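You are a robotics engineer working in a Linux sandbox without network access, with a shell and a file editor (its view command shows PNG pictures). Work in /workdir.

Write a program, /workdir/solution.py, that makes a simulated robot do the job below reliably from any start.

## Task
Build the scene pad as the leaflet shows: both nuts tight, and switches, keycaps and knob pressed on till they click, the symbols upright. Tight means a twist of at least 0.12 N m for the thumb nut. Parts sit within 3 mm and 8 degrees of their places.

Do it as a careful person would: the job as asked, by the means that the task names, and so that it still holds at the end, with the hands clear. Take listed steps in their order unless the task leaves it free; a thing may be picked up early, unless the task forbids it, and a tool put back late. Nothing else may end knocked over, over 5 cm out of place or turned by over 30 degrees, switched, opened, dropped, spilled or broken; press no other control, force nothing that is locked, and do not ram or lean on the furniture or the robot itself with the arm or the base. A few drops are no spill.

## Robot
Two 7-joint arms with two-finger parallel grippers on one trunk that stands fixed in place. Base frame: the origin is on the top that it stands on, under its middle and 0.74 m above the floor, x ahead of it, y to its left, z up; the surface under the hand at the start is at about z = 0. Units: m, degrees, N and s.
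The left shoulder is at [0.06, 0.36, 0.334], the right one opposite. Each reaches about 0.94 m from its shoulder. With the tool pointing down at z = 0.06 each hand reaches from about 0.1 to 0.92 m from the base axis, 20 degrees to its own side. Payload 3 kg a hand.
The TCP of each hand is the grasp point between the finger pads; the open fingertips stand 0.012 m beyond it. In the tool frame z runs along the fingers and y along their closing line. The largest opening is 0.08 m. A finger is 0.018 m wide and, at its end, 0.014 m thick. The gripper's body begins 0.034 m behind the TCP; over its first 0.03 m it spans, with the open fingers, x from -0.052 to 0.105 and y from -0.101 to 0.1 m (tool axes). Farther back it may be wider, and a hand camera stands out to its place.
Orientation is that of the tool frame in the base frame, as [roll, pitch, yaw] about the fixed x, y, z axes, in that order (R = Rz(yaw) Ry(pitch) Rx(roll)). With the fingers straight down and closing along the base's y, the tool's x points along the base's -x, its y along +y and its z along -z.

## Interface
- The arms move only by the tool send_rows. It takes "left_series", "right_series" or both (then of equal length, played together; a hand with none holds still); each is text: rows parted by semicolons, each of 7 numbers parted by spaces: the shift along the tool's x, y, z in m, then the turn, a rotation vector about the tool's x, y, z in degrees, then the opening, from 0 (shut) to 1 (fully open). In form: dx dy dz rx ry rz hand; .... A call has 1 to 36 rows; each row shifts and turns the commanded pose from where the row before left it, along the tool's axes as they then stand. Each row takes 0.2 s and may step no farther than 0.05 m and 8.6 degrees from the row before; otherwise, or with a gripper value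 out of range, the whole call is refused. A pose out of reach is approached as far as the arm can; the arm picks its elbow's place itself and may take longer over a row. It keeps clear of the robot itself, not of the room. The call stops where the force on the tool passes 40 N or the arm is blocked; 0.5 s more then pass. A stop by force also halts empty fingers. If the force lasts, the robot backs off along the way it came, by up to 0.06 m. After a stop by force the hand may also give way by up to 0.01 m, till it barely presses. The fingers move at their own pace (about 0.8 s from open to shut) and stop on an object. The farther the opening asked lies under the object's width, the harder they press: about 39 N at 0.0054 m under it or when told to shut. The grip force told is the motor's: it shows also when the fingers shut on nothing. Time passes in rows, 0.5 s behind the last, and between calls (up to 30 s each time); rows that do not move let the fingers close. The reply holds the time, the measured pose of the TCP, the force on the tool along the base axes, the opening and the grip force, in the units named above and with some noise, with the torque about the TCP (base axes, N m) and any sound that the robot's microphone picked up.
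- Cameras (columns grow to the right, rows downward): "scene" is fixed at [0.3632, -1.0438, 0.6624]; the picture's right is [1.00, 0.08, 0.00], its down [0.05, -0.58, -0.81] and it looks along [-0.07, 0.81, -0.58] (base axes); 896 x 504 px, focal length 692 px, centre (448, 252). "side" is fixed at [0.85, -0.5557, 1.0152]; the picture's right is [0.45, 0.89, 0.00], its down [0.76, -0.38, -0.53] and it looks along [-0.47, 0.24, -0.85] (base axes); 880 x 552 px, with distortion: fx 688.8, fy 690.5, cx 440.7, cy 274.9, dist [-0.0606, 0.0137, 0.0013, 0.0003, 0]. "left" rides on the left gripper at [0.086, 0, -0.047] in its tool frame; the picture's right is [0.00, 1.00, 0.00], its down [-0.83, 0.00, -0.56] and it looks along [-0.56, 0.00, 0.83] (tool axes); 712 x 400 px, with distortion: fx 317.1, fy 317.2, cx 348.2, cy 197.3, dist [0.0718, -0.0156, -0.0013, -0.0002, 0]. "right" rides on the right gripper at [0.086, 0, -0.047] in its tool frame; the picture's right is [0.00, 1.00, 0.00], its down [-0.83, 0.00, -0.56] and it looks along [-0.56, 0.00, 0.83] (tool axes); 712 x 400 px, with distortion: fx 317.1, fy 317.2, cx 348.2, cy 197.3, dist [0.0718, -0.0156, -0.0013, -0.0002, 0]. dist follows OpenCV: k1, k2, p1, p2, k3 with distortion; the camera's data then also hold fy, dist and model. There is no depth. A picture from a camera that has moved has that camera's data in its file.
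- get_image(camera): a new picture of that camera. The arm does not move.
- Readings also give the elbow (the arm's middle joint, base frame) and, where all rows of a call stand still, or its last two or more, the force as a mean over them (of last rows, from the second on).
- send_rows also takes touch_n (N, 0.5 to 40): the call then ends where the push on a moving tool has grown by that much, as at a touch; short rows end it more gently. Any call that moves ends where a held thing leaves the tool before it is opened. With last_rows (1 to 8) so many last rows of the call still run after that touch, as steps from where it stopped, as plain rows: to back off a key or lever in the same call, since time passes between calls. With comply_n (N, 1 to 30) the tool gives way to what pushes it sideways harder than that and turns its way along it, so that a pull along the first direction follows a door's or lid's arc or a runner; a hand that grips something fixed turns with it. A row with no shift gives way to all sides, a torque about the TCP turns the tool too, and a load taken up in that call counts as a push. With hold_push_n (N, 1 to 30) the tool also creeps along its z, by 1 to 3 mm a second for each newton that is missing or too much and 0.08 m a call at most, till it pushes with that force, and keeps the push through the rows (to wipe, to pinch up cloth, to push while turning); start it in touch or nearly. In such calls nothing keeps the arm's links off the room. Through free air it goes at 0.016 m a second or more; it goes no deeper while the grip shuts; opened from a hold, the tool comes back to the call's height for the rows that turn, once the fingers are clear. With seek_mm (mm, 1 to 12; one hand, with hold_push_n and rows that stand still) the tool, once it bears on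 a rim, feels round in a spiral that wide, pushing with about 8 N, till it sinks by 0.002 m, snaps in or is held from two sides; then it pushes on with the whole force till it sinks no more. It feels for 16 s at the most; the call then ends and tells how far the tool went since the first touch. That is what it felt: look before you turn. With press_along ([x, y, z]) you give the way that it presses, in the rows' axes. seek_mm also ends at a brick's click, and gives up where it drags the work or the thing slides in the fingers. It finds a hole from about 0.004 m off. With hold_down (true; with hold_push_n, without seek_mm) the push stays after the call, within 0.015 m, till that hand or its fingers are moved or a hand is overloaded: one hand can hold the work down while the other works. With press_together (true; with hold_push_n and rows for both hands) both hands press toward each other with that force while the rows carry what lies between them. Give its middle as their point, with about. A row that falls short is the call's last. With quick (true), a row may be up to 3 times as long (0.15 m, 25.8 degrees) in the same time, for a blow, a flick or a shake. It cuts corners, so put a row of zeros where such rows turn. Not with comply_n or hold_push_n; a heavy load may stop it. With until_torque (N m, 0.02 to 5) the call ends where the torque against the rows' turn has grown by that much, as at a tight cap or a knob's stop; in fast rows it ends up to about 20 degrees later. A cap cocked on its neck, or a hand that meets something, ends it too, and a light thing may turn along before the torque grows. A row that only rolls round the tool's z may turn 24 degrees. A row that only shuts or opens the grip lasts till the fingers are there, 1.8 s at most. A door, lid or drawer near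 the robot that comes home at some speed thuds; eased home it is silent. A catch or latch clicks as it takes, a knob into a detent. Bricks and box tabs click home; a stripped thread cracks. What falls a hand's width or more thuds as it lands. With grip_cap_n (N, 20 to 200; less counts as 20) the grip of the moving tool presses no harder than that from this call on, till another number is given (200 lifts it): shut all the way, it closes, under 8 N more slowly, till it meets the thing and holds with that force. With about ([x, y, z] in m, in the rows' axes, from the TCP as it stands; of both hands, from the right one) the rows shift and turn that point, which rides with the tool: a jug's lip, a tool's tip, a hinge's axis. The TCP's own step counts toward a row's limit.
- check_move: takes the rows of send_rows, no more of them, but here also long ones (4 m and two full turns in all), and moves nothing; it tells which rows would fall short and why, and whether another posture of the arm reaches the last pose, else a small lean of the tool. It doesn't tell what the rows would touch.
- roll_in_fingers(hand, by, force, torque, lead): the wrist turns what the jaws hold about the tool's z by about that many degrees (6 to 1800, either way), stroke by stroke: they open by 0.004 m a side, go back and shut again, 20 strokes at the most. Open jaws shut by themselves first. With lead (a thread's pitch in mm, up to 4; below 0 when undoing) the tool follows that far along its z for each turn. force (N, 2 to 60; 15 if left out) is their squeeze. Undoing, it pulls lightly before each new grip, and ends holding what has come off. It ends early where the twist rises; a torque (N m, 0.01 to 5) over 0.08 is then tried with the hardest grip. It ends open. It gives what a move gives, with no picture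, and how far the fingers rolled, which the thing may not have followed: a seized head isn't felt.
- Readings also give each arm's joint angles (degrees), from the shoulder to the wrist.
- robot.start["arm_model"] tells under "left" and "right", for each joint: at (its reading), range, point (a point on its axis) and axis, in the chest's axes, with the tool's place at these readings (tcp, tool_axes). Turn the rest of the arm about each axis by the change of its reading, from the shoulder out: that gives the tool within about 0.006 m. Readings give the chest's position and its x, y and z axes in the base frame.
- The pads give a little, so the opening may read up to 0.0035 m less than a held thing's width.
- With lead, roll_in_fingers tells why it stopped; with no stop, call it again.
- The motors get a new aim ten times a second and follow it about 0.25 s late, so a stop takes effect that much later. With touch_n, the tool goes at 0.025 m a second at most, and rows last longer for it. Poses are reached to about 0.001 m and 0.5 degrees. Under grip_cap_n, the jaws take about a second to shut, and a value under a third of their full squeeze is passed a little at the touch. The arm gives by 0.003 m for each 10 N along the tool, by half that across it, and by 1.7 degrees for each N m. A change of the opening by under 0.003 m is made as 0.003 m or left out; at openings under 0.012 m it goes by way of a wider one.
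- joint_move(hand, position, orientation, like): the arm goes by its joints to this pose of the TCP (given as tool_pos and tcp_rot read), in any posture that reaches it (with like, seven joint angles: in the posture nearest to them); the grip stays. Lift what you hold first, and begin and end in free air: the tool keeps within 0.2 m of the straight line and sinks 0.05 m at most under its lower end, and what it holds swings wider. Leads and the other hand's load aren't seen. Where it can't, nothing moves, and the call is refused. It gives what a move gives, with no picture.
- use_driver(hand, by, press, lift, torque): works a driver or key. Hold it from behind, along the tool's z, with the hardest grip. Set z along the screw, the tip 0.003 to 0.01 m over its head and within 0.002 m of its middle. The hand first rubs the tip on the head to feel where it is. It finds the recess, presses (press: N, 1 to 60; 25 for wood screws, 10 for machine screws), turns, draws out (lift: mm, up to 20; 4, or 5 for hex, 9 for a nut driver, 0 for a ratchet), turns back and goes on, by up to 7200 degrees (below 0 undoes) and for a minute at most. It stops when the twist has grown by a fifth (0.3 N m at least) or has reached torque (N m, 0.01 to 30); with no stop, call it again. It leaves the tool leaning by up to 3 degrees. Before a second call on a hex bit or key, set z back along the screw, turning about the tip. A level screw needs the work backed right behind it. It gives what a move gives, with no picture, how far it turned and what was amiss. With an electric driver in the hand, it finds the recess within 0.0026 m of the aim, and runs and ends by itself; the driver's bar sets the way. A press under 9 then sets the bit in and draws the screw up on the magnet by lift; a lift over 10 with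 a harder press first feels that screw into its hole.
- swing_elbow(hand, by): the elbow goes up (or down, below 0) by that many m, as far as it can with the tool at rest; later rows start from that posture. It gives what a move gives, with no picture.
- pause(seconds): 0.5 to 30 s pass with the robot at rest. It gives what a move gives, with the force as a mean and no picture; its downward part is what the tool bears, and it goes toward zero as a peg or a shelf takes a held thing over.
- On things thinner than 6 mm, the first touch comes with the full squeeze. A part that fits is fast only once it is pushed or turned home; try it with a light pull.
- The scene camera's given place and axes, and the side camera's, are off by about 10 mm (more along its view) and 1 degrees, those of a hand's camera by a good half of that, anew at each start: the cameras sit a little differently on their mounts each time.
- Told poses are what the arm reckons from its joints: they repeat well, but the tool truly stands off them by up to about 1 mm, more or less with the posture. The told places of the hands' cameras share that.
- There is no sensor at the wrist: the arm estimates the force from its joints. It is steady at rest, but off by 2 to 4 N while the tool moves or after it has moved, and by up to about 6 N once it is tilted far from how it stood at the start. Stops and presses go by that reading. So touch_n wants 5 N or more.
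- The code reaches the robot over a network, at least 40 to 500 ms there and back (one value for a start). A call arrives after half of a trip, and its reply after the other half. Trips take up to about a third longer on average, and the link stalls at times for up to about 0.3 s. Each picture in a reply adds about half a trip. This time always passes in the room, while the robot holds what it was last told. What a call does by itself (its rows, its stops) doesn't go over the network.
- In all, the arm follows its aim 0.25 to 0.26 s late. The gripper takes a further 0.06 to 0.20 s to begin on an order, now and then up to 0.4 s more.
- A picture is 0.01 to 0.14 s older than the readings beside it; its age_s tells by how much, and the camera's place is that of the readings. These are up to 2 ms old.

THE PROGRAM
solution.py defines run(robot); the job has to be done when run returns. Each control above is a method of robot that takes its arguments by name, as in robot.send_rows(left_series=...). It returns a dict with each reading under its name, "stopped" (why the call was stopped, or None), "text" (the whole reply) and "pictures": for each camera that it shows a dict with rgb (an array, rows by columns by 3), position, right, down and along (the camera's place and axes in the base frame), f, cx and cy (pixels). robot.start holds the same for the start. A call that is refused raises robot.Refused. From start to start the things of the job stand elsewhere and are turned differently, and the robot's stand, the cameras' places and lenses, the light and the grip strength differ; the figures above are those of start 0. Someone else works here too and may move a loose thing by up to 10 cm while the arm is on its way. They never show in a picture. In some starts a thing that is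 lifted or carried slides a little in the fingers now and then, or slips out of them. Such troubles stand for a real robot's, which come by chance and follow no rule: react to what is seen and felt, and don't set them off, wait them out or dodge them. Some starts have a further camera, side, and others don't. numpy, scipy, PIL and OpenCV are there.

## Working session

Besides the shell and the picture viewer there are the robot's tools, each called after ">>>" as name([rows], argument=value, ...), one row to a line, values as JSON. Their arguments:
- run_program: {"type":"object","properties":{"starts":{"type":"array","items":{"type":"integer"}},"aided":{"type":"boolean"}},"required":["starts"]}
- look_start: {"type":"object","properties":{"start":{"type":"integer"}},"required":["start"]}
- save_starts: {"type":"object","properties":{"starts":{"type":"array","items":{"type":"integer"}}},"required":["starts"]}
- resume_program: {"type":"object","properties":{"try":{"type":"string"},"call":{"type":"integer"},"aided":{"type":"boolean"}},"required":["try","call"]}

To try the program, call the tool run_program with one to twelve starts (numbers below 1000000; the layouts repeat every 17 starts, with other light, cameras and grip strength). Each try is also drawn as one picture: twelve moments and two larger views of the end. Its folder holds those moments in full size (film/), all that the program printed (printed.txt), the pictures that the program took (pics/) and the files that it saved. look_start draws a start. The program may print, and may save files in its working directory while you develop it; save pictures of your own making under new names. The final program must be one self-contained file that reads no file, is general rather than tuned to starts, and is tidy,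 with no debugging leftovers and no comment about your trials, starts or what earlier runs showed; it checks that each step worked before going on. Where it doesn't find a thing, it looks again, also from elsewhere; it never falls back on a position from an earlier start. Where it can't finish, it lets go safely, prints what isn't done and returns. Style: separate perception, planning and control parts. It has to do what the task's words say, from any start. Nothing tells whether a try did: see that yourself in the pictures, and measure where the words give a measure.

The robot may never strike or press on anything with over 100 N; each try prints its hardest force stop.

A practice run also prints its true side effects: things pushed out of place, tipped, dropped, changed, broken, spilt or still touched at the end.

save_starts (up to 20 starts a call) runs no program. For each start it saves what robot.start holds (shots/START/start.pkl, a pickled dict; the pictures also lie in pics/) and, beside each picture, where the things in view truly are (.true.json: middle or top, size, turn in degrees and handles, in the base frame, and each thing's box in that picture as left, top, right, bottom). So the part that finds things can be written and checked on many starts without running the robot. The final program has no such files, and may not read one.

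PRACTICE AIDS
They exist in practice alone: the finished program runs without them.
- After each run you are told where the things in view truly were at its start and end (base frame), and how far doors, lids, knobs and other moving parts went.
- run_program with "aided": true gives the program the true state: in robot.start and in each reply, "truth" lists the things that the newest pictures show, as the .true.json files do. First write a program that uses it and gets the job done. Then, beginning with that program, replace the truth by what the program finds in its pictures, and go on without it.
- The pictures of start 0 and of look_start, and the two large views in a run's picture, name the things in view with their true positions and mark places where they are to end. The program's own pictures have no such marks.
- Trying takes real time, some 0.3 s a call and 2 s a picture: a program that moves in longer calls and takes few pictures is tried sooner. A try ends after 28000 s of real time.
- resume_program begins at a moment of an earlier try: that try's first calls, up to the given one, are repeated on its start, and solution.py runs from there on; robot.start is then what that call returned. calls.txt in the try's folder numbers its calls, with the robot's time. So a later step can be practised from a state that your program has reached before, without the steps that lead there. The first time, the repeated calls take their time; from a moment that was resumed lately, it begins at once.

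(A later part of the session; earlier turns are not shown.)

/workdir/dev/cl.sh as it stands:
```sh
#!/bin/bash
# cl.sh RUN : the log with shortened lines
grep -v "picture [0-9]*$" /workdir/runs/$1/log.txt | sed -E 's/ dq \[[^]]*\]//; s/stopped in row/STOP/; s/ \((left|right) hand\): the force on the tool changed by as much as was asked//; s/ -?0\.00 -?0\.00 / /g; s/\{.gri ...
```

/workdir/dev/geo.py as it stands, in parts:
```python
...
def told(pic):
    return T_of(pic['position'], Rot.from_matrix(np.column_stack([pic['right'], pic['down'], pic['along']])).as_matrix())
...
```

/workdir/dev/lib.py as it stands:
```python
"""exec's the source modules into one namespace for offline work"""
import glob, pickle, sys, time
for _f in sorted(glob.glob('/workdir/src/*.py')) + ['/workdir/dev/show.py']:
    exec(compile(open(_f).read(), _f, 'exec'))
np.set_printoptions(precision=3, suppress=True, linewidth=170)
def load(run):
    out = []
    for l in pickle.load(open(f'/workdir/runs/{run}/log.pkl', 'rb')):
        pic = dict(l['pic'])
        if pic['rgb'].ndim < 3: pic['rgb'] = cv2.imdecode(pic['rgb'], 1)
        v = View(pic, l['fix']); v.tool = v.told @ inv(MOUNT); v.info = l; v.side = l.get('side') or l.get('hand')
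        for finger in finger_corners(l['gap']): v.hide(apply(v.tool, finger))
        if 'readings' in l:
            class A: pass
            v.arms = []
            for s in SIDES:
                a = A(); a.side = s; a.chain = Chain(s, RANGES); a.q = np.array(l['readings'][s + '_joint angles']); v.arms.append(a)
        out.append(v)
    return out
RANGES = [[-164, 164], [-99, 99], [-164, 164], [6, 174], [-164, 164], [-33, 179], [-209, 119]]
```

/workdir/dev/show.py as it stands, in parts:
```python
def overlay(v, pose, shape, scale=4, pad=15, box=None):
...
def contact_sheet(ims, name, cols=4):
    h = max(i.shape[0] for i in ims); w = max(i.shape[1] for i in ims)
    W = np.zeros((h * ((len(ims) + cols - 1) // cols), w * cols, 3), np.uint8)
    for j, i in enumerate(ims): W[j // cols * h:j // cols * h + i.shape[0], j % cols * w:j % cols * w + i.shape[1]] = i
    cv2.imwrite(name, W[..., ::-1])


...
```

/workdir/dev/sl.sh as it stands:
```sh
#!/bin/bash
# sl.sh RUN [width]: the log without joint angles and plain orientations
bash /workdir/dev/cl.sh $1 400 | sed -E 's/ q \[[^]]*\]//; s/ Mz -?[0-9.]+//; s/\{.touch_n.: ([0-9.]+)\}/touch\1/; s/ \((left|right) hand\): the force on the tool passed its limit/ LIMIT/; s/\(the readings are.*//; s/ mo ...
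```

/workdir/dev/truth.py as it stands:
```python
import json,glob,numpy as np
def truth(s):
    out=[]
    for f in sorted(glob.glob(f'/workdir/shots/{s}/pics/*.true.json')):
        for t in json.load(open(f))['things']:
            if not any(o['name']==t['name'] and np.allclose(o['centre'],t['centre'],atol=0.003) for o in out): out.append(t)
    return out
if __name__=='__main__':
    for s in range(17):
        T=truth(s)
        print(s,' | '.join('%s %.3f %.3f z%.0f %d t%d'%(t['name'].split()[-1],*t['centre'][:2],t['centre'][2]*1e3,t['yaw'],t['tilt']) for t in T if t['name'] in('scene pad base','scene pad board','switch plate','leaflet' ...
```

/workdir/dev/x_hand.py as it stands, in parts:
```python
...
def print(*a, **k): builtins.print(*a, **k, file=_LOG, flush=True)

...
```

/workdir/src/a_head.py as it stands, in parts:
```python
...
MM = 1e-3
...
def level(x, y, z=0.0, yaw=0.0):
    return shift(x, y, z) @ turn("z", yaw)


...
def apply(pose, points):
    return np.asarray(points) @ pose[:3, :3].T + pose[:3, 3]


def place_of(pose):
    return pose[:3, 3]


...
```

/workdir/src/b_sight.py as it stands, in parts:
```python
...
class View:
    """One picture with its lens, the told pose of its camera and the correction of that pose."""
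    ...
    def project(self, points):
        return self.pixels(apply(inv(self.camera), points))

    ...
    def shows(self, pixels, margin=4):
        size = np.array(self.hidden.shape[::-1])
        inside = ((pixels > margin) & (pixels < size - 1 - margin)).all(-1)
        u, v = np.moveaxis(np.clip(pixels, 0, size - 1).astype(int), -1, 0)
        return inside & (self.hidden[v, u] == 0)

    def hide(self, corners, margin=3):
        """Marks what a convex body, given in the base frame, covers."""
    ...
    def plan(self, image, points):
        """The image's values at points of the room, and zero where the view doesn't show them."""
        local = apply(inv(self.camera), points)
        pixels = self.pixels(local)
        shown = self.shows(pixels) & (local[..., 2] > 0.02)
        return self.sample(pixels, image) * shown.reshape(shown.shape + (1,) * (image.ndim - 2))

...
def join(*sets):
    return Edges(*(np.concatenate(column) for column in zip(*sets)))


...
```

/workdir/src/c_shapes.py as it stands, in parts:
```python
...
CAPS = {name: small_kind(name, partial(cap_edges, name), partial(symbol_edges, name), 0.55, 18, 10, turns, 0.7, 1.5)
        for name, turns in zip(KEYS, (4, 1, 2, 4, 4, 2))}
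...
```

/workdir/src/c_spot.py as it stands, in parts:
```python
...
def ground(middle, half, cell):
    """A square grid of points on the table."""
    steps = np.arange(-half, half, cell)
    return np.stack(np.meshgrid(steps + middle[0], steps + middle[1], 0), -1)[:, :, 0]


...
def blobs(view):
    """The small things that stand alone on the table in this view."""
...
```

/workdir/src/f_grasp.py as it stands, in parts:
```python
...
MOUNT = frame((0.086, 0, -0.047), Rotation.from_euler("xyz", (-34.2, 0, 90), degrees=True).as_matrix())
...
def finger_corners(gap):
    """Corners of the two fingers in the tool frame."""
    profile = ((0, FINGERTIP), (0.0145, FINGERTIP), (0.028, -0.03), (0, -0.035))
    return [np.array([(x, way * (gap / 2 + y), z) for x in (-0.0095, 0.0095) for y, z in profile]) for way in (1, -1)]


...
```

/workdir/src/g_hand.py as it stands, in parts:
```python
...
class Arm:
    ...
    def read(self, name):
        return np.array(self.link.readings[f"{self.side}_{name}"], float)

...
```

>>> run_program(starts=[2,3,6,9,10,14,15,16])

```text
start 2: the program ran to its end; ended at 176 s after 95 calls; force stops 0; side effects: none; picture: runs/039_start2/film.png
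truly, at the start (base frame, m): scene pad board middle [0.162, 0.097, 0.012], turned 126.0 degrees; switch plate middle [0.396, 0.053, 0.015], turned -97.0 degrees; thumb nut middle [0.361, -0.128, 0.006], turned 57.0 degrees; thumb nut middle [0.152, -0.181, 0.006], turned 160.0 degrees; key switch middle [0.055, -0.121, 0.008], turned 6.0 degrees; key switch middle [0.21, -0.261, 0.008], turned -79.0 degrees; key switch middle [0.423, -0.143, 0.008], turned -106.0 degrees; key switch middle [0.195, -0.162, 0.008], turned -18.0 degrees; key switch middle [0.266, -0.37, 0.008], turned -110.0 degrees; key switch middle [0.204, -0.198, 0.008], turned -80.0 degrees; record keycap middle [0.153, -0.262, 0.005], turned 172.0 degrees; play keycap middle [0.324, -0.429, 0.005], turned 5.0 degrees; pause keycap middle [0.101, -0.117, 0.005], turned -40.0 degrees; stop keycap middle [0.409, -0.196, 0.005], turned -161.0 degrees; plus keycap middle [0.225, -0.484, 0.005], turned -136.0 degrees; minus keycap middle [0.333, -0.319, 0.005], turned 127.0 degrees
truly, at the end (base frame, m): scene pad board middle [0.162, 0.097, 0.012], turned 126.0 degrees; switch plate middle [0.396, 0.053, 0.015], turned -97.0 degrees; thumb nut middle [0.361, -0.128, 0.006], turned 57.0 degrees; thumb nut middle [0.152, -0.181, 0.006], turned 160.0 degrees; key switch middle [0.055, -0.121, 0.008], turned 6.0 degrees; key switch middle [0.21, -0.261, 0.008], turned -79.0 degrees; key switch middle [0.423, -0.143, 0.008], turned -106.0 degrees; key switch middle [0.195, -0.162, 0.008], turned -18.0 degrees; key switch middle [0.266, -0.37, 0.008], turned -110.0 degrees; key switch middle [0.204, -0.198, 0.008], turned -80.0 degrees; record keycap middle [0.275, -0.009, 0.005], turned -179.0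 degrees; play keycap middle [0.324, -0.429, 0.005], turned 5.0 degrees; pause keycap middle [0.101, -0.117, 0.005], turned -40.0 degrees; stop keycap middle [0.409, -0.196, 0.005], turned -161.0 degrees; plus keycap middle [0.225, -0.484, 0.005], turned -136.0 degrees; minus keycap middle [0.333, -0.319, 0.005], turned 127.0 degrees
record [ 153. -263.] r 134 left tilt -33 skew -0 off 8.3
  moved [  0.3   0.9 -88.2]

start 3: the program ran to its end; ended at 232 s after 130 calls; force stops 0; side effects: none; picture: runs/039_start3/film.png
truly, at the start (base frame, m): scene pad board middle [0.197, 0.06, 0.012], turned -17.0 degrees; switch plate middle [0.345, 0.14, 0.015], turned -101.0 degrees; thumb nut middle [0.247, -0.239, 0.006], turned 48.0 degrees; thumb nut middle [0.075, -0.045, 0.006], turned -155.0 degrees; key switch middle [0.317, -0.126, 0.008], turned 77.0 degrees; key switch middle [0.312, -0.197, 0.008], turned -67.0 degrees; key switch middle [0.404, -0.082, 0.008], turned 78.0 degrees; key switch middle [0.185, -0.381, 0.008], turned -132.0 degrees; key switch middle [0.113, -0.141, 0.008], turned -113.0 degrees; key switch middle [0.047, -0.145, 0.008], turned 69.0 degrees; record keycap middle [0.245, -0.475, 0.005], turned -40.0 degrees; play keycap middle [0.307, -0.019, 0.005], turned 54.0 degrees; pause keycap middle [0.092, -0.19, 0.005], turned 51.0 degrees; stop keycap middle [0.358, -0.013, 0.005], turned -138.0 degrees; plus keycap middle [0.373, -0.213, 0.005], turned 123.0 degrees; minus keycap middle [0.33, -0.33, 0.005], turned 24.0 degrees
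truly, at the end (base frame, m): scene pad board middle [0.197, 0.06, 0.012], turned -17.0 degrees; switch plate middle [0.345, 0.14, 0.015], turned -101.0 degrees; thumb nut middle [0.247, -0.239, 0.006], turned 48.0 degrees; thumb nut middle [0.376, -0.137, 0.006], turned 26.0 degrees; key switch middle [0.317, -0.126, 0.008], turned 77.0 degrees; key switch middle [0.312, -0.197, 0.008], turned -67.0 degrees; key switch middle [0.404, -0.082, 0.008], turned 78.0 degrees; key switch middle [0.345, -0.076, 0.008], turned 79.0 degrees; key switch middle [0.113, -0.141, 0.008], turned -113.0 degrees; key switch middle [0.047, -0.145, 0.008], turned 69.0 degrees; record keycap middle [0.245, -0.475, 0.005], turned -40.0 degrees; play keycap middle [0.307, -0.019, 0.005], turned 54.0 degrees; pause keycap middle [0.092, -0.19, 0.005], turned 51.0 degrees; stop keycap middle [0.358, -0.013, 0.005], turned -138.0 degrees; plus keycap middle [0.373, -0.213, 0.005], turned 123.0 degrees; minus keycap middle [0.33, -0.33, 0.005], turned 24.0 degrees
switch [ 184. -382.] r 126 left tilt -33 skew -22 off 5.3
Trying another way, as the left hand can't get at the switch this way.
switch [ 185. -381.] r 127 left tilt 50 skew -11 off 3.8
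  moved [ -0.6   0.1 167.9]
nut [ 74. -46.] r 137 left tilt -33 skew 45 off 6.8
  moved [ -0.3   1.6 179.1]

start 6: the program ran to its end; ended at 251 s after 141 calls; force stops 0; side effects: none; picture: runs/039_start6/film.png
truly, at the start (base frame, m): scene pad board middle [0.13, -0.166, 0.012], turned -98.0 degrees; switch plate middle [0.322, 0.006, 0.015], turned -92.0 degrees; thumb nut middle [0.347, -0.54, 0.006], turned -35.0 degrees; thumb nut middle [0.403, 0.05, 0.006], turned -98.0 degrees; key switch middle [0.094, -0.468, 0.008], turned 42.0 degrees; key switch middle [0.376, -0.432, 0.008], turned -113.0 degrees; key switch middle [0.306, -0.518, 0.008], turned -14.0 degrees; key switch middle [0.203, -0.414, 0.008], turned -42.0 degrees; key switch middle [0.402, -0.535, 0.008], turned -12.0 degrees; key switch middle [0.456, -0.507, 0.008], turned 111.0 degrees; record keycap middle [0.24, -0.543, 0.005], turned -154.0 degrees; play keycap middle [0.158, -0.588, 0.005], turned -101.0 degrees; pause keycap middle [0.331, -0.408, 0.005], turned 27.0 degrees; stop keycap middle [0.205, -0.148, 0.005], turned -59.0 degrees; plus keycap middle [0.186, -0.295, 0.005], turned 105.0 degrees; minus keycap middle [0.272, -0.418, 0.005], turned 103.0 degrees
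truly, at the end (base frame, m): scene pad board middle [0.13, -0.166, 0.012], turned -98.0 degrees; switch plate middle [0.322, 0.006, 0.015], turned -92.0 degrees; thumb nut middle [0.347, -0.54, 0.006], turned -35.0 degrees; thumb nut middle [0.403, 0.05, 0.006], turned -98.0 degrees; key switch middle [0.396, -0.205, 0.008], turned -8.0 degrees; key switch middle [0.376, -0.432, 0.008], turned -113.0 degrees; key switch middle [0.306, -0.518, 0.008], turned -14.0 degrees; key switch middle [0.203, -0.414, 0.008], turned -42.0 degrees; key switch middle [0.402, -0.535, 0.008], turned -12.0 degrees; key switch middle [0.456, -0.507, 0.008], turned 111.0 degrees; record keycap middle [0.24, -0.543, 0.005], turned -154.0 degrees; play keycap middle [0.158, -0.588, 0.005], turned -101.0 degrees; pause keycap middle [0.331, -0.408, 0.005], turned 27.0 degrees; stop keycap middle [0.205, -0.148, 0.005], turned -59.0 degrees; plus keycap middle [0.362, -0.142, 0.008], turned 100.0 degrees; minus keycap middle [0.272, -0.418, 0.005], turned 103.0 degrees
switch [  94. -467.] r 112 right tilt 55 skew -11 off 5.2
Setback the free spot is taken
gone switch [ 103. -458.] 1
plus [ 186. -296.] r 141 left tilt -22 skew -0 off 8.4
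  moved None

start 9: the program ran to its end; ended at 249 s after 153 calls; force stops 0; side effects: none; picture: runs/039_start9/film.png
truly, at the start (base frame, m): scene pad board middle [0.07, 0.146, 0.012], turned 97.0 degrees; switch plate middle [0.363, 0.225, 0.015], turned -72.0 degrees; thumb nut middle [0.256, -0.164, 0.006], turned -44.0 degrees; thumb nut middle [0.165, -0.189, 0.006], turned -163.0 degrees; key switch middle [0.057, -0.205, 0.008], turned -146.0 degrees; key switch middle [0.371, -0.14, 0.008], turned 27.0 degrees; key switch middle [0.131, -0.264, 0.008], turned -165.0 degrees; key switch middle [0.373, -0.102, 0.008], turned -18.0 degrees; record keycap middle [0.114, -0.041, 0.005], turned -157.0 degrees; play keycap middle [0.399, -0.204, 0.005], turned -105.0 degrees; pause keycap middle [0.268, -0.24, 0.005], turned -145.0 degrees; stop keycap middle [0.143, -0.001, 0.005], turned 0.0 degrees; plus keycap middle [0.087, -0.082, 0.005], turned 142.0 degrees; volume knob middle [0.154, -0.074, 0.008], turned 25.0 degrees; leaflet middle [0.557, -0.018, 0.133], turned -83.0 degrees; parts rest middle [0.319, 0.211, 0.006], turned -72.0 degrees
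truly, at the end (base frame, m): scene pad board middle [0.07, 0.146, 0.012], turned 97.0 degrees; switch plate middle [0.363, 0.225, 0.015], turned -72.0 degrees; thumb nut middle [0.256, -0.164, 0.006], turned -44.0 degrees; thumb nut middle [0.165, -0.189, 0.006], turned -163.0 degrees; key switch middle [0.057, -0.205, 0.008], turned -146.0 degrees; key switch middle [0.301, -0.175, 0.008], turned 133.0 degrees; key switch middle [0.371, -0.14, 0.008], turned 27.0 degrees; key switch middle [0.316, -0.001, 0.008], turned -64.0 degrees; key switch middle [0.373, -0.102, 0.008], turned -18.0 degrees; key switch middle [0.368, 0.063, 0.008], turned 97.0 degrees; record keycap middle [0.114, -0.041, 0.005], turned -157.0 degrees; play keycap middle [0.399, -0.204, 0.005], turned -105.0 degrees; pause keycap middle [0.268, -0.24, 0.005], turned -145.0 degrees; stop keycap middle [0.143, -0.001, 0.005], turned 0.0 degrees; plus keycap middle [0.087, -0.082, 0.005], turned 142.0 degrees; minus keycap middle [0.251, -0.401, 0.005], turned 71.0 degrees
switch [ 132. -265.] r 119 left tilt -33 skew -11 off 0.2
Trying another way, as the left hand can't get at the switch this way.
switch [ 132. -265.] r 119 left tilt -33 skew 11 off 0.2
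Trying another way, as the left hand can't get at the switch this way.
switch [ 132. -265.] r 119 left tilt -33 skew 22 off 0.2
Trying another way, as the left hand can't get at the switch this way.
switch [ 131. -265.] r 119 right tilt 55 skew 11 off 5.2
Trying another way, as the right hand can't get at the switch this way.
switch [ 132. -265.] r 119 left tilt 50 skew 11 off 1.3
Trying another way, as the left hand can't get at the switch this way.
switch [ 132. -265.] r 119 left tilt 55 skew 11 off 5.2
Trying another way, as the left hand can't get at the switch this way.
switch [ 132. -265.] r 119 left tilt -33 skew -22 off 2.2
Trying another way, as the left hand can't get at the switch this way.
switch [ 132. -265.] r 119 right tilt 55 skew 22 off 5.2
  moved [ -0.8  -0.6 -63.2]

start 10: the program ran to its end; ended at 368 s after 200 calls; force stops 0; side effects: none; picture: runs/039_start10/film.png
truly, at the start (base frame, m): scene pad board middle [0.194, 0.253, 0.016], turned 168.0 degrees; switch plate middle [0.323, 0.208, 0.015], turned -116.0 degrees; thumb nut middle [0.332, 0.069, 0.006], turned 174.0 degrees; thumb nut middle [0.027, -0.161, 0.006], turned -148.0 degrees; key switch middle [0.071, -0.169, 0.008], turned 129.0 degrees; key switch middle [0.131, -0.271, 0.008], turned -152.0 degrees; key switch middle [0.348, -0.305, 0.008], turned 162.0 degrees; key switch middle [0.048, 0.073, 0.008], turned -149.0 degrees; key switch middle [0.362, -0.37, 0.008], turned 118.0 degrees; key switch middle [0.4, 0.072, 0.008], turned -132.0 degrees; record keycap middle [0.211, -0.198, 0.005], turned -107.0 degrees; play keycap middle [0.117, 0.054, 0.005], turned 167.0 degrees; pause keycap middle [0.238, -0.371, 0.005], turned 57.0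 degrees; stop keycap middle [0.131, -0.022, 0.005], turned 87.0 degrees; plus keycap middle [0.179, -0.148, 0.005], turned 171.0 degrees; minus keycap middle [0.169, -0.216, 0.005], turned 39.0 degrees
truly, at the end (base frame, m): scene pad board middle [0.194, 0.253, 0.016], turned 168.0 degrees; switch plate middle [0.323, 0.208, 0.015], turned -116.0 degrees; thumb nut middle [0.332, 0.069, 0.006], turned 174.0 degrees; thumb nut middle [0.027, -0.161, 0.006], turned -148.0 degrees; key switch middle [0.071, -0.169, 0.008], turned 129.0 degrees; key switch middle [0.131, -0.271, 0.008], turned -152.0 degrees; key switch middle [0.348, -0.305, 0.008], turned 162.0 degrees; key switch middle [0.316, 0.0, 0.008], turned -180.0 degrees; key switch middle [0.362, -0.37, 0.008], turned 118.0 degrees; key switch middle [0.4, 0.072, 0.008], turned -132.0 degrees; record keycap middle [0.211, -0.198, 0.005], turned -107.0 degrees; play keycap middle [0.117, 0.054, 0.005], turned 167.0 degrees; pause keycap middle [0.238, -0.371, 0.005], turned 57.0 degrees; stop keycap middle [0.131, -0.022, 0.005], turned 87.0 degrees; plus keycap middle [0.179, -0.148, 0.005], turned 171.0 degrees; minus keycap middle [0.169, -0.216, 0.005], turned 39.0 degrees
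switch [ 131. -271.] r 114 right tilt 55 skew 0 off 5.2
Trying another way, as the right hand can't get at the switch this way.
switch [ 131. -271.] r 114 right tilt 55 skew 0 off 2.7
Trying another way, as the right hand can't get at the switch this way.
switch [ 131. -271.] r 114 left tilt -33 skew -0 off 3.7
Trying another way, as the left hand can't get at the switch this way.
switch [ 131. -271.] r 114 right tilt -33 skew -0 off 3.7
Trying another way, as the right arm found no way.
switch [ 131. -271.] r 114 right tilt 55 skew 0 off 0.7
Trying another way, as the right hand can't get at the switch this way.
switch [ 131. -271.] r 114 left tilt 55 skew 0 off 5.2
Trying another way, as the left hand can't get at the switch this way.
switch [ 131. -271.] r 114 left tilt 55 skew 0 off 2.7
Trying another way, as the left hand can't get at the switch this way.
switch [ 131. -271.] r 114 right tilt 55 skew 0 off 0.8
Trying another way, as the right hand can't get at the switch this way.
switch [ 131. -271.] r 114 left tilt 55 skew 0 off 0.7
Trying another way, as the left hand can't get at the switch this way.
switch [49. 73.] r 138 right tilt 30 skew 0 off 4.7
  moved [ 1.1 -0.1  1. ]

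start 14: the program ran to its end; ended at 125 s after 71 calls; force stops 0; side effects: none; picture: runs/039_start14/film.png
truly, at the start (base frame, m): scene pad board middle [0.184, 0.051, 0.022], turned -121.0 degrees; switch plate middle [0.31, 0.058, 0.015], turned -85.0 degrees; thumb nut middle [0.294, -0.379, 0.006], turned -91.0 degrees; thumb nut middle [0.391, 0.002, 0.006], turned -133.0 degrees; key switch middle [0.351, -0.07, 0.008], turned -151.0 degrees; key switch middle [0.346, -0.329, 0.008], turned 44.0 degrees; key switch middle [0.178, -0.077, 0.008], turned -30.0 degrees; key switch middle [0.357, -0.381, 0.008], turned -143.0 degrees; key switch middle [0.075, -0.211, 0.008], turned -1.0 degrees; record keycap middle [0.364, -0.134, 0.005], turned -80.0 degrees; play keycap middle [0.432, -0.392, 0.005], turned 91.0 degrees; pause keycap middle [0.345, -0.244, 0.005], turned -57.0 degrees; stop keycap middle [0.114, -0.255, 0.005], turned 84.0 degrees; plus keycap middle [0.354, -0.468, 0.005], turned 92.0 degrees; minus keycap middle [0.108, -0.168, 0.005], turned -69.0 degrees; volume knob middle [0.261, -0.461, 0.008], turned -26.0 degrees
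truly, at the end (base frame, m): scene pad board middle [0.184, 0.051, 0.022], turned -121.0 degrees; switch plate middle [0.31, 0.058, 0.015], turned -85.0 degrees; thumb nut middle [0.294, -0.379, 0.006], turned -91.0 degrees; thumb nut middle [0.391, 0.002, 0.006], turned -133.0 degrees; key switch middle [0.351, -0.07, 0.008], turned -151.0 degrees; key switch middle [0.346, -0.329, 0.008], turned 44.0 degrees; key switch middle [0.178, -0.077, 0.008], turned -30.0 degrees; key switch middle [0.357, -0.381, 0.008], turned -143.0 degrees; key switch middle [0.162, -0.521, 0.008], turned -65.0 degrees; key switch middle [0.075, -0.211, 0.008], turned -1.0 degrees; record keycap middle [0.364, -0.134, 0.005], turned -80.0 degrees; play keycap middle [0.432, -0.392, 0.005], turned 91.0 degrees; pause keycap middle [0.345, -0.244, 0.005], turned -57.0 degrees; stop keycap middle [0.114, -0.255, 0.005], turned 84.0 degrees; plus keycap middle [0.354, -0.468, 0.005], turned 92.0 degrees; minus keycap middle [0.108, -0.168, 0.005], turned -69.0 degrees
gone stop [ 123. -254.] 0

start 15: the program ran to its end; ended at 173 s after 105 calls; force stops 0; side effects: none; picture: runs/039_start15/film.png
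truly, at the start (base frame, m): scene pad board middle [0.316, 0.431, 0.017], turned -166.0 degrees; switch plate middle [0.458, 0.341, 0.015], turned -166.0 degrees; thumb nut middle [0.06, 0.235, 0.006], turned 98.0 degrees; thumb nut middle [0.129, 0.151, 0.006], turned -57.0 degrees; key switch middle [0.305, -0.093, 0.008], turned 131.0 degrees; key switch middle [0.082, 0.1, 0.008], turned -129.0 degrees; key switch middle [0.264, -0.118, 0.008], turned -96.0 degrees; key switch middle [0.18, 0.025, 0.008], turned -58.0 degrees; key switch middle [0.425, 0.193, 0.008], turned 131.0 degrees; key switch middle [0.224, 0.244, 0.008], turned 162.0 degrees; record keycap middle [0.146, -0.037, 0.005], turned 165.0 degrees; play keycap middle [0.02, 0.111, 0.005], turned 145.0 degrees; pause keycap middle [0.393, 0.125, 0.005], turned 86.0 degrees; stop keycap middle [0.231, 0.318, 0.005], turned -21.0 degrees; plus keycap middle [0.128, 0.081, 0.005], turned -15.0 degrees; minus keycap middle [0.097, 0.007, 0.005], turned -151.0 degrees
truly, at the end (base frame, m): scene pad board middle [0.316, 0.431, 0.017], turned -166.0 degrees; switch plate middle [0.458, 0.341, 0.015], turned -166.0 degrees; thumb nut middle [0.336, 0.101, 0.006], turned 52.0 degrees; thumb nut middle [0.129, 0.151, 0.006], turned -57.0 degrees; key switch middle [0.305, -0.093, 0.008], turned 131.0 degrees; key switch middle [0.082, 0.1, 0.008], turned -129.0 degrees; key switch middle [0.264, -0.118, 0.008], turned -96.0 degrees; key switch middle [0.18, 0.025, 0.008], turned -58.0 degrees; key switch middle [0.425, 0.193, 0.008], turned 131.0 degrees; key switch middle [0.224, 0.244, 0.008], turned 162.0 degrees; record keycap middle [0.146, -0.037, 0.005], turned 165.0 degrees; play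 keycap middle [0.02, 0.111, 0.005], turned 145.0 degrees; pause keycap middle [0.393, 0.125, 0.005], turned 86.0 degrees; stop keycap middle [0.231, 0.318, 0.005], turned -21.0 degrees; plus keycap middle [0.128, 0.081, 0.005], turned -15.0 degrees; minus keycap middle [0.097, 0.007, 0.005], turned -151.0 degrees
nut [ 57. 236.] r 124 right tilt -22 skew -0 off 5.2
Trying another way, as the right hand can't get at the nut this way.
nut [ 59. 237.] r 123 left tilt 50 skew 15 off 2.5
  moved [ 1.8 -0.7 44.9]

start 16: the program ran to its end; ended at 191 s after 107 calls; force stops 0; side effects: none; picture: runs/039_start16/film.png
truly, at the start (base frame, m): scene pad board middle [0.35, -0.05, 0.012], turned -91.0 degrees; switch plate middle [0.23, -0.019, 0.015], turned -109.0 degrees; thumb nut middle [0.096, -0.162, 0.006], turned 121.0 degrees; thumb nut middle [0.094, -0.215, 0.006], turned -49.0 degrees; key switch middle [0.352, -0.352, 0.008], turned 42.0 degrees; key switch middle [0.23, -0.383, 0.008], turned -173.0 degrees; key switch middle [0.151, -0.22, 0.008], turned -169.0 degrees; key switch middle [0.346, -0.264, 0.008], turned 170.0 degrees; key switch middle [0.185, -0.226, 0.008], turned -85.0 degrees; record keycap middle [0.144, -0.265, 0.005], turned -50.0 degrees; play keycap middle [0.368, -0.471, 0.005], turned 19.0 degrees; pause keycap middle [0.443, -0.259, 0.005], turned 15.0 degrees; stop keycap middle [0.203, -0.349, 0.005], turned 10.0 degrees; plus keycap middle [0.217, -0.571, 0.005], turned 12.0 degrees; minus keycap middle [0.448, -0.163, 0.005], turned 128.0 degrees; volume knob middle [0.417, -0.532, 0.008], turned -13.0 degrees
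truly, at the end (base frame, m): scene pad board middle [0.35, -0.05, 0.012], turned -91.0 degrees; switch plate middle [0.23, -0.019, 0.015], turned -109.0 degrees; thumb nut middle [0.096, -0.162, 0.006], turned 121.0 degrees; thumb nut middle [0.094, -0.215, 0.006], turned -49.0 degrees; key switch middle [0.352, -0.352, 0.008], turned 42.0 degrees; key switch middle [0.23, -0.383, 0.008], turned -173.0 degrees; key switch middle [0.268, -0.504, 0.008], turned -152.0 degrees; key switch middle [0.151, -0.22, 0.008], turned -169.0 degrees; key switch middle [0.346, -0.264, 0.008], turned 170.0 degrees; key switch middle [0.185, -0.226, 0.008], turned -85.0 degrees; record keycap middle [0.423, -0.086, 0.005], turned 8.0 degrees; play keycap middle [0.368, -0.471, 0.005], turned 19.0 degrees; pause keycap middle [0.443, -0.259, 0.005], turned 15.0 degrees; stop keycap middle [0.203, -0.349, 0.005], turned 10.0 degrees; plus keycap middle [0.217, -0.571, 0.005], turned 12.0 degrees; minus keycap middle [0.448, -0.163, 0.005], turned 128.0 degrees
record [ 143. -266.] r 126 left tilt -33 skew 11 off 8.3
Trying another way, as the fingers met something at the record.
record [ 143. -266.] r 125 left tilt -33 skew 11 off 5.8
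  moved [ -0.1  -1.5 -83.2]
```

```bash
cd /workdir; grep -h "check" runs/039_start10/log.txt runs/039_start9/log.txt | cut -c1-250; grep -A12 "^TODO" runs/039_start14/log.txt | grep "TODO\|discover\|outlook\|picture" | cut -c1-150;  bash dev/sl.sh 039_start6 200 | sed -n '/take (plus/,$p' | grep -v "fit <genexpr>\|< aside\|< out_of\|> try_to" | cut -c1-150 | head -32; bash dev/sl.sh 039_start16 200 | grep -B8 "met something" | cut -c1-150
```

```text
   #83 check right hand would fall short: row 1, 2 (row 1: the arm would meet the robot's body; short by 0.009 m and 0.0 degrees; no clear posture reaches the last pose from here; it does with the tool turned by [-8.0, -4.0, 12.0] degrees about the b
   #95 check right hand would fall short: row 1, 2 (row 1: the arm would meet the robot's body; short by 0.009 m and 0.0 degrees; no clear posture reaches the last pose from here; it does with the tool turned by [-8.0, -4.0, 12.0] degrees about the b
   #104 check left hand would fall short: row 1, 2 (row 1: the arm would meet the robot's body; short by 0.009 m and 0.0 degrees; no clear posture reaches the last pose from here; it does with the tool turned by [-11.0, -6.0, 8.0] degrees about the b
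   #126 check right hand would fall short: row 1 (row 1: the arm would meet the robot's body; short by 0.006 m and 0.0 degrees; another posture of the arm reaches the last pose)
   #136 check left hand would fall short: row 1, 2 (row 1: the arm would meet the robot's body; short by 0.009 m and 0.0 degrees; no clear posture reaches the last pose from here; it does with the tool turned by [-8.0, -4.0, 12.0] degrees about the b
   #144 check left hand would fall short: row 1, 2 (row 1: the arm would meet the robot's body; short by 0.008 m and 0.0 degrees; no clear posture reaches the last pose from here; it does with the tool turned by [-8.0, -4.0, 12.0] degrees about the b
   #154 check right hand would fall short: row 1 (row 1: the arm would meet the robot's body; short by 0.005 m and 0.0 degrees; another posture of the arm reaches the last pose)
   #164 check left hand would fall short: row 1 (row 1: the arm would meet the robot's body; short by 0.005 m and 0.0 degrees; another posture of the arm reaches the last pose)
   #174 check every row is in reach
   #74 check left hand would fall short: row 1, 2 (row 1: the arm would meet the robot's body; short by 0.012 m and 0.0 degrees; no clear posture reaches the last pose from here; it does with the tool turned by [-1.0, 13.0, -8.0] degrees about the ba
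   #81 check left hand would fall short: row 1, 2 (row 1: the arm would meet the robot's body; short by 0.006 m and 0.0 degrees; no clear posture reaches the last pose from here; it does with the tool turned by [-11.0, -6.0, 8.0] degrees about the ba
   #87 check left hand would fall short: row 2 (row 2: the arm would meet the robot's body; short by 0.049 m and 0.0 degrees; no clear posture reaches the last pose from here; it does with the tool turned by [-10.0, -7.0, 8.0] degrees about the base 
   #96 check right hand would fall short: row 1 (row 1: the arm would meet the robot's body; short by 0.006 m and 0.0 degrees; another posture of the arm reaches the last pose)
   #106 check left hand would fall short: row 1, 2 (row 1: the arm would meet the robot's body; short by 0.006 m and 0.0 degrees; no clear posture reaches the last pose from here; it does with the tool turned by [-9.0, -4.0, 11.0] degrees about the b
   #114 check left hand would fall short: row 1 (row 1: the arm would meet the robot's body; short by 0.006 m and 0.0 degrees; another posture of the arm reaches the last pose)
   #121 check left hand would fall short: row 1, 2 (row 1: the arm would meet the robot's body; short by 0.004 m and 0.0 degrees; no clear posture reaches the last pose from here; it does with the tool turned by [1.0, 12.0, -8.0] degrees about the ba
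   #130 check every row is in reach
TODO [('stop', array([ 123., -254.,    0.]))]
< outlook (left, [ 84.885  20.837  -0.643 133.58    7.667  11.953 -13.   ]) 0.5s
   #67 picture 20
  discover stop 20 [114.51 -256.21 -0.01 | 0.00 0.00 83.48] 0.50/76 from [117.11 -246.05 0.00 | 0.00 0.00 0.00]
< outlook (left, [ 84.885  20.837  -0.643 133.58    7.667  11.953 -13.   ]) 0.4s
   #68 picture 21
  discover knob 21 [121.48 -245.28 0.00 | 0.00 0.00 0.00] 0.33/64 from [116.98 -246.28 0.00 | 0.00 0.00 0.00]
> take (plus [185.56 -295.80 -0.23 | 14.71] Plan(56 l [-3.72 0.00 15.57 | 180.00 22.00 -0.00])) 
 #115 211.0 l 3 rows [208.0 -268.6 103.8] [-179.8 13.9 45.1] F [-0.4 -2.5 -3.1] gap 40.0 
 #116 212.6 l joint [221.2 -286.0 114.5] [179.9 22.0 14.8] F [-0.3 -1.0 -1.8] gap 40.0 
 #117 213.6 l 1 rows grip [221.0 -286.7 115.2] [179.9 22.0 14.7] F [0.7 -1.3 -3.0] gap 30.0 
 fit locate symbol_edges plus [30] [186.20 -294.84 0.15 | -0.01 0.00 14.93] 1.00/20 moved [0.18 0.06 0.08 | -0.57]
 #119 check every row is in reach
 #120 215.7 l 5 rows [182.7 -296.1 47.9] [180.0 22.0 15.7] F [-0.2 -2.9 -1.2] gap 30.0 
 fit locate symbol_edges plus [31] [186.30 -295.45 1.13 | 0.03 0.01 15.00] 1.00/20 moved [-0.03 -0.02 -0.02 | 0.53]
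 #122 217.0 l 2 rows [182.8 -296.7 34.4] [180.0 22.0 14.7] F [-1.4 -1.9 -3.9] gap 30.0 
 #123 218.6 l 5 rows [183.3 -297.0 32.1] [-180.0 22.0 14.2] F [-0.5 -1.5 -1.8] gap 30.0 
 #124 222.6 l 19 rows touch5 [183.0 -296.8 14.7] [-180.0 22.0 14.2] F [0.0 -0.7 -1.9] gap 30.0 STOP 17
 #125 223.8 l 4 rows touch5 [183.0 -296.7 14.7] [-180.0 21.9 14.2] F [0.1 -0.6 -2.2] gap 30.0 STOP 3
< touch True 0.0s
 #126 224.9 l 2 rows [183.2 -296.9 15.7] [-180.0 22.0 14.2] F [0.8 -0.9 -1.0] gap 30.0 
 #127 226.1 l 1 rows grip [183.1 -296.9 15.6] [-180.0 22.0 14.2] F [0.7 -0.9 -1.0] gap 16.8 
 #128 227.6 l 4 rows [183.2 -296.9 27.8] [-180.0 22.0 14.2] F [0.0 -2.0 -2.2] gap 16.8 
 #129 229.8 l 8 rows [217.2 -288.1 114.9] [-180.0 22.0 14.2] F [-0.3 -2.4 -3.4] gap 16.8 
 fit recognise symbol_edges plus [32] [219.16 -287.99 99.94 | 0.08 0.01 14.31] 0.95/19 moved [-1.78 -0.84 0.50 | 0.02 0.01 -0.10]
< try_to_take True 0.3s
> set_down ([365.02 -148.48 0.00 | -179.83]) 
 #131 235.8 l joint [327.1 -149.2 115.0] [180.0 21.9 -180.0] F [1.1 0.1 -3.0] gap 16.8 
 fit recognise symbol_edges plus [33] [324.81 -147.81 100.19 | -0.19 0.03 -179.82] 0.89/19 moved [0.11 0.01 0.02 | 0.01 0.01 -0.02]
 #133 237.9 l 6 rows [366.8 -149.5 39.0] [179.9 21.9 -180.0] F [0.7 -1.4 -2.6] gap 16.8 
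 #134 240.2 l 25 rows touch5 [366.9 -150.0 31.9] [179.9 21.9 -180.0] F [-1.1 0.4 -0.7] gap 16.8 STOP 8
 #135 241.4 l 19 rows touch5 [366.9 -150.1 31.9] [179.9 21.9 -180.0] F [-1.2 0.4 -0.5] gap 16.8 STOP 3
< touch True 0.0s
 #136 242.4 l 1 rows grip [367.0 -150.0 31.8] [179.9 21.9 -180.0] F [-1.0 0.4 -0.9] gap 29.7 
 #137 244.5 l 7 rows [334.1 -149.4 114.1] [179.9 21.9 -180.0] F [0.0 -0.2 -1.8] gap 29.7 
> examine (plus [365.02 -148.48 0.00 | -179.83]) 
< outlook (left [ 61.775 29.418 -2.326 117.473 2.089 33.147 103. ]) 0.2s
 #138 246.6 l joint [362.4 -151.3 84.8] [179.9 0.0 -134.7] F [-0.1 -1.5 -0.8] gap 29.7 
 discover plus 34 [365.91 -137.94 -0.11 | 9.52] 0.20/76 from [363.73 -140.40 0.00 | 0.00]
 fit locate symbol_edges record [20] [144.01 -265.72 1.02 | -0.00 0.03 39.69] 1.00/16 moved [0.21 0.05 0.10 | -0.00]
 #71 124.3 l 3 rows [143.8 -266.2 35.2] [-180.0 33.0 50.8] F [0.2 -1.1 2.9] gap 30.0 
 #72 125.9 l 5 rows [142.9 -267.0 32.7] [179.9 33.0 50.8] F [0.8 -1.2 2.7] gap 30.0 
 #73 130.4 l 19 rows touch5 [142.5 -267.2 17.0] [179.9 33.0 50.8] F [-0.9 -2.9 2.3] gap 30.0 
 #74 131.4 l 2 rows [142.3 -267.2 23.0] [179.9 33.0 50.8] F [-0.4 -3.2 1.8] gap 30.0 
 #75 134.3 l 11 rows touch5 [142.3 -267.2 22.8] [179.9 33.0 50.8] F [-0.5 -3.1 1.8] gap 30.0 
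 #76 135.4 l 2 rows [142.6 -266.8 40.4] [179.9 33.0 50.8] F [0.3 -3.7 0.6] gap 30.0 
< touch True 0.0s
! SETBACK in take the fingers met something at the record
```

```bash
cd /workdir; grep -E "#(7[1-6]) " runs/039_start16/log.txt | cut -c1-400; sed -n 70,78p runs/039_start16/calls.txt | cut -c1-200; python - <<'E'
exec(open('/workdir/dev/lib.py').read())
A=load('039_start6'); B=load('039_start14')
print([(b.name,np.round(b.place[:2]*1e3).tolist()) for n in (33,34) for b in blobs(A[n])])
contact_sheet([A[33].rgb.astype(np.uint8),A[34].rgb.astype(np.uint8),B[20].rgb.astype(np.uint8),overlay(B[20],level(0.11451,-0.25621,0,83.48),CAPS['stop'].edges,5)[:400,:712]],'tmp/v.png',2)
E
```

```text
   #71 124.3 l 3 rows  [143.8, -266.2, 35.2] [-180.0, 33.0, 50.8] q [115, 47, -38, 111, 97, 45, -120]  F [0.2, -1.1, 2.9] Mz -0.09 gap 30.0 
   #72 125.9 l 5 rows  [142.9, -267.0, 32.7] [179.9, 33.0, 50.8] q [115, 48, -37, 111, 97, 44, -120]  F [0.8, -1.2, 2.7] Mz -0.15 gap 30.0 
   #73 130.4 l 19 rows {'touch_n': 5} [142.5, -267.2, 17.0] [179.9, 33.0, 50.8] q [112, 48, -34, 110, 97, 43, -122]  F [-0.9, -2.9, 2.3] Mz -0.14 gap 30.0 
   #74 131.4 l 2 rows  [142.3, -267.2, 23.0] [179.9, 33.0, 50.8] q [112, 48, -34, 110, 97, 43, -121]  F [-0.4, -3.2, 1.8] Mz -0.19 gap 30.0 
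   #75 134.3 l 11 rows {'touch_n': 5} [142.3, -267.2, 22.8] [179.9, 33.0, 50.8] q [112, 48, -34, 110, 97, 43, -121]  F [-0.5, -3.1, 1.8] Mz -0.17 gap 30.0 
   #76 135.4 l 2 rows  [142.6, -266.8, 40.4] [179.9, 33.0, 50.8] q [113, 45, -35, 112, 95, 42, -120]  F [0.3, -3.7, 0.6] Mz -0.26 gap 30.0 
70 122.8 s get_image
71 124.3 s send_rows
72 125.9 s send_rows
73 130.4 s send_rows
74 131.4 s send_rows
75 134.3 s send_rows
76 135.4 s send_rows
77 138.1 s send_rows
78 140.5 s joint_move
[('record', [402.0, -206.0]), ('switch', [384.0, -200.0]), ('record', [398.0, -204.0]), ('plus', [364.0, -140.0])]
```

View /workdir/tmp/v.png

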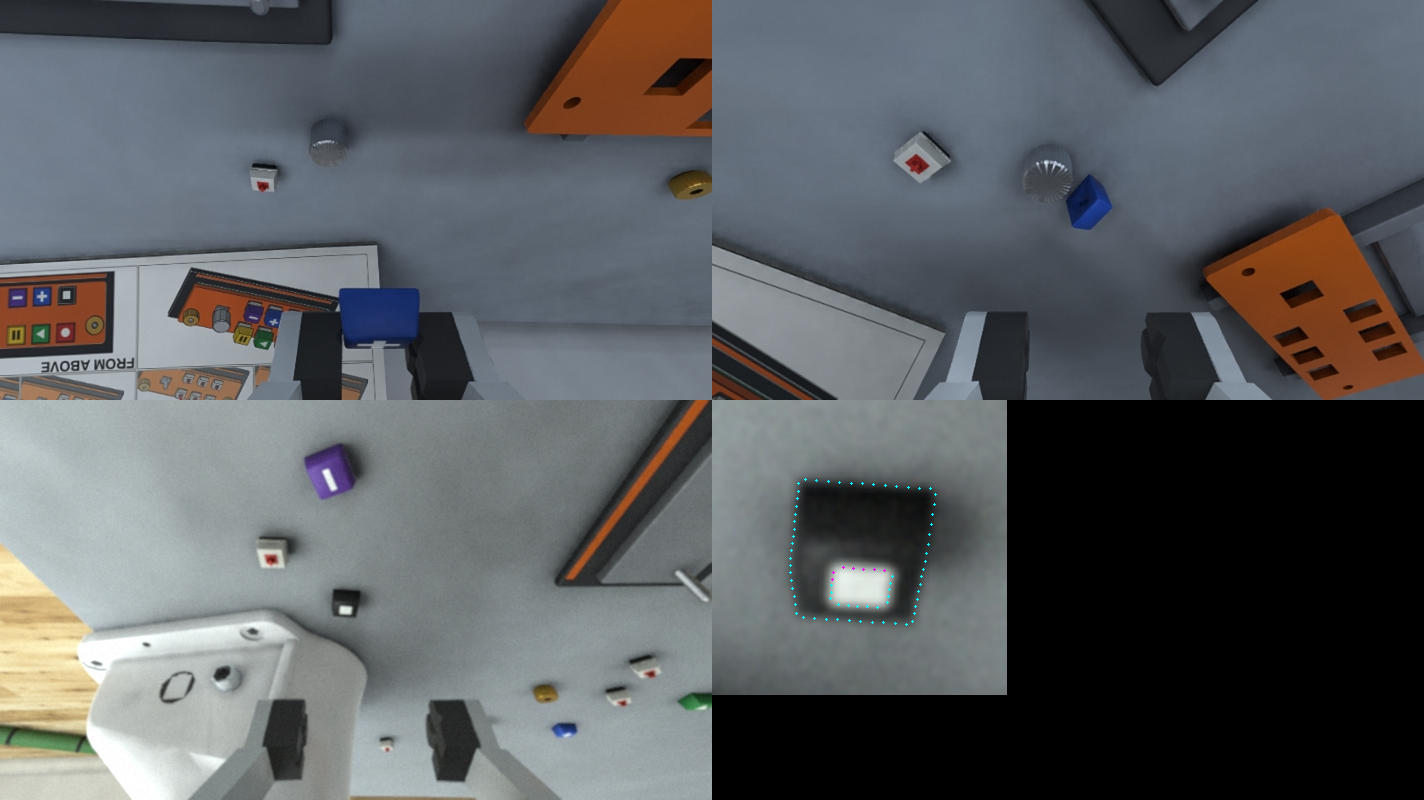

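```bash
cd /workdir; cat > dev/t_b3.py <<'E'
exec(open('/workdir/dev/lib.py').read())
exec(open('/workdir/dev/truth.py').read().split('if __name__')[0])
import os
if not os.path.exists('tmp/kv.pkl'):
    keep=[]
    for run in sorted(glob.glob('runs/03[89]_*')):
        s=int(run.split('start')[1]); 
        if run.startswith('runs/038') and s not in (1,5,7,12): continue
        T=truth(s); K=[t for t in T if 'knob' in t['name']]
        if not K: continue
        c=np.array(K[0]['centre']); 
        for n,v in enumerate(load(os.path.basename(run))):
            eye=place_of(v.camera); loc=apply(inv(v.camera),c)
            if n<(22 if s==1 else 99) and loc[2]>0.03 and v.shows(v.project(c),30) and (np.abs(c-eye)[:2]<min(1.5*eye[2],0.33)).all() and eye[2]<0.5: keep.append((s,n,c,v.info))
    pickle.dump(keep,open('tmp/kv.pkl','wb'))
KV=pickle.load(open('tmp/kv.pkl','rb'))
def view_of(l):
    pic=dict(l['pic']); pic['rgb']=cv2.imdecode(pic['rgb'],1); v=View(pic,l['fix']); v.tool=v.told@inv(MOUNT)
    for finger in finger_corners(l['gap']): v.hide(apply(v.tool, finger))
    return v
def maps(view,w):
    eye, cell = place_of(view.camera), 2 * MM
    grid = ground(eye, min(1.6 * eye[2], 0.4), cell) + [0, 0, 8 * MM]
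    tints = view.plan(cv2.GaussianBlur(view.tints, (0, 0), max(0.5, 0.4 * cell * view.lens[0, 0] / eye[2])), grid)
    shown = view.plan(np.ones(view.hidden.shape, np.uint8), grid)
    table = cv2.medianBlur(np.clip(128 + 100 * tints, 0, 255).astype(np.uint8), 31) / np.float32(100) - 1.275
    tints = (tints - table) * shown[..., None]
    light=view.tints[...,0]
    fine=np.abs(cv2.GaussianBlur(light,(0,0),0.7)-cv2.GaussianBlur(light,(0,0),2))
    detail=view.plan(cv2.GaussianBlur(fine,(0,0),1.5),grid); base=np.median(detail[shown>0])
    energy = cv2.GaussianBlur(norm(tints * np.float32([0.6, 1, 0.7]), axis=2)+w*np.maximum(detail-1.5*base,0), (0, 0), 1.0)
    lumps = cv2.GaussianBlur(np.minimum(energy, 0.35), (0, 0), 2.8)
    return grid,energy,lumps,shown,base
if __name__=='__main__':
  out=[];ims=[]
  for s,n,c,l in KV:
    v=view_of(l); row=[]
    for w in (0,4):
        grid,energy,lumps,shown,base=maps(v,w); d=norm(grid[...,:2]-c[:2],axis=2)
        row+=[lumps[d<0.014].max(), np.percentile(lumps[shown>0],50)]
    got=[b.name for b in blobs(v) if norm(b.place[:2]-c[:2])<0.018]
    out.append('%d/%d d%.0f %s %.2f %.2f (%.2f)'%(s,n,1e3*norm(place_of(v.camera)-c),got,row[0],row[2],row[3]))
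  print(len(out)); print(' | '.join(out))
E
python dev/t_b3.py
```

```text
13
1/20 d322 [] 0.27 0.34 (0.01) | 1/21 d299 ['knob'] 0.25 0.33 (0.01) | 14/17 d367 [] 0.19 0.29 (0.01) | 9/3 d237 ['knob'] 0.22 0.31 (0.02) | 9/4 d252 [] 0.23 0.33 (0.03) | 9/5 d202 ['knob'] 0.25 0.32 (0.05) | 9/6 d332 [] 0.18 0.33 (0.04) | 9/7 d262 [] 0.21 0.32 (0.01) | 9/9 d198 ['knob'] 0.23 0.28 (0.02) | 9/11 d226 [] 0.29 0.33 (0.04) | 9/12 d253 [] 0.28 0.33 (0.03) | 9/21 d243 ['knob'] 0.26 0.33 (0.03) | 9/40 d266 ['knob'] 0.26 0.31 (0.04)
```

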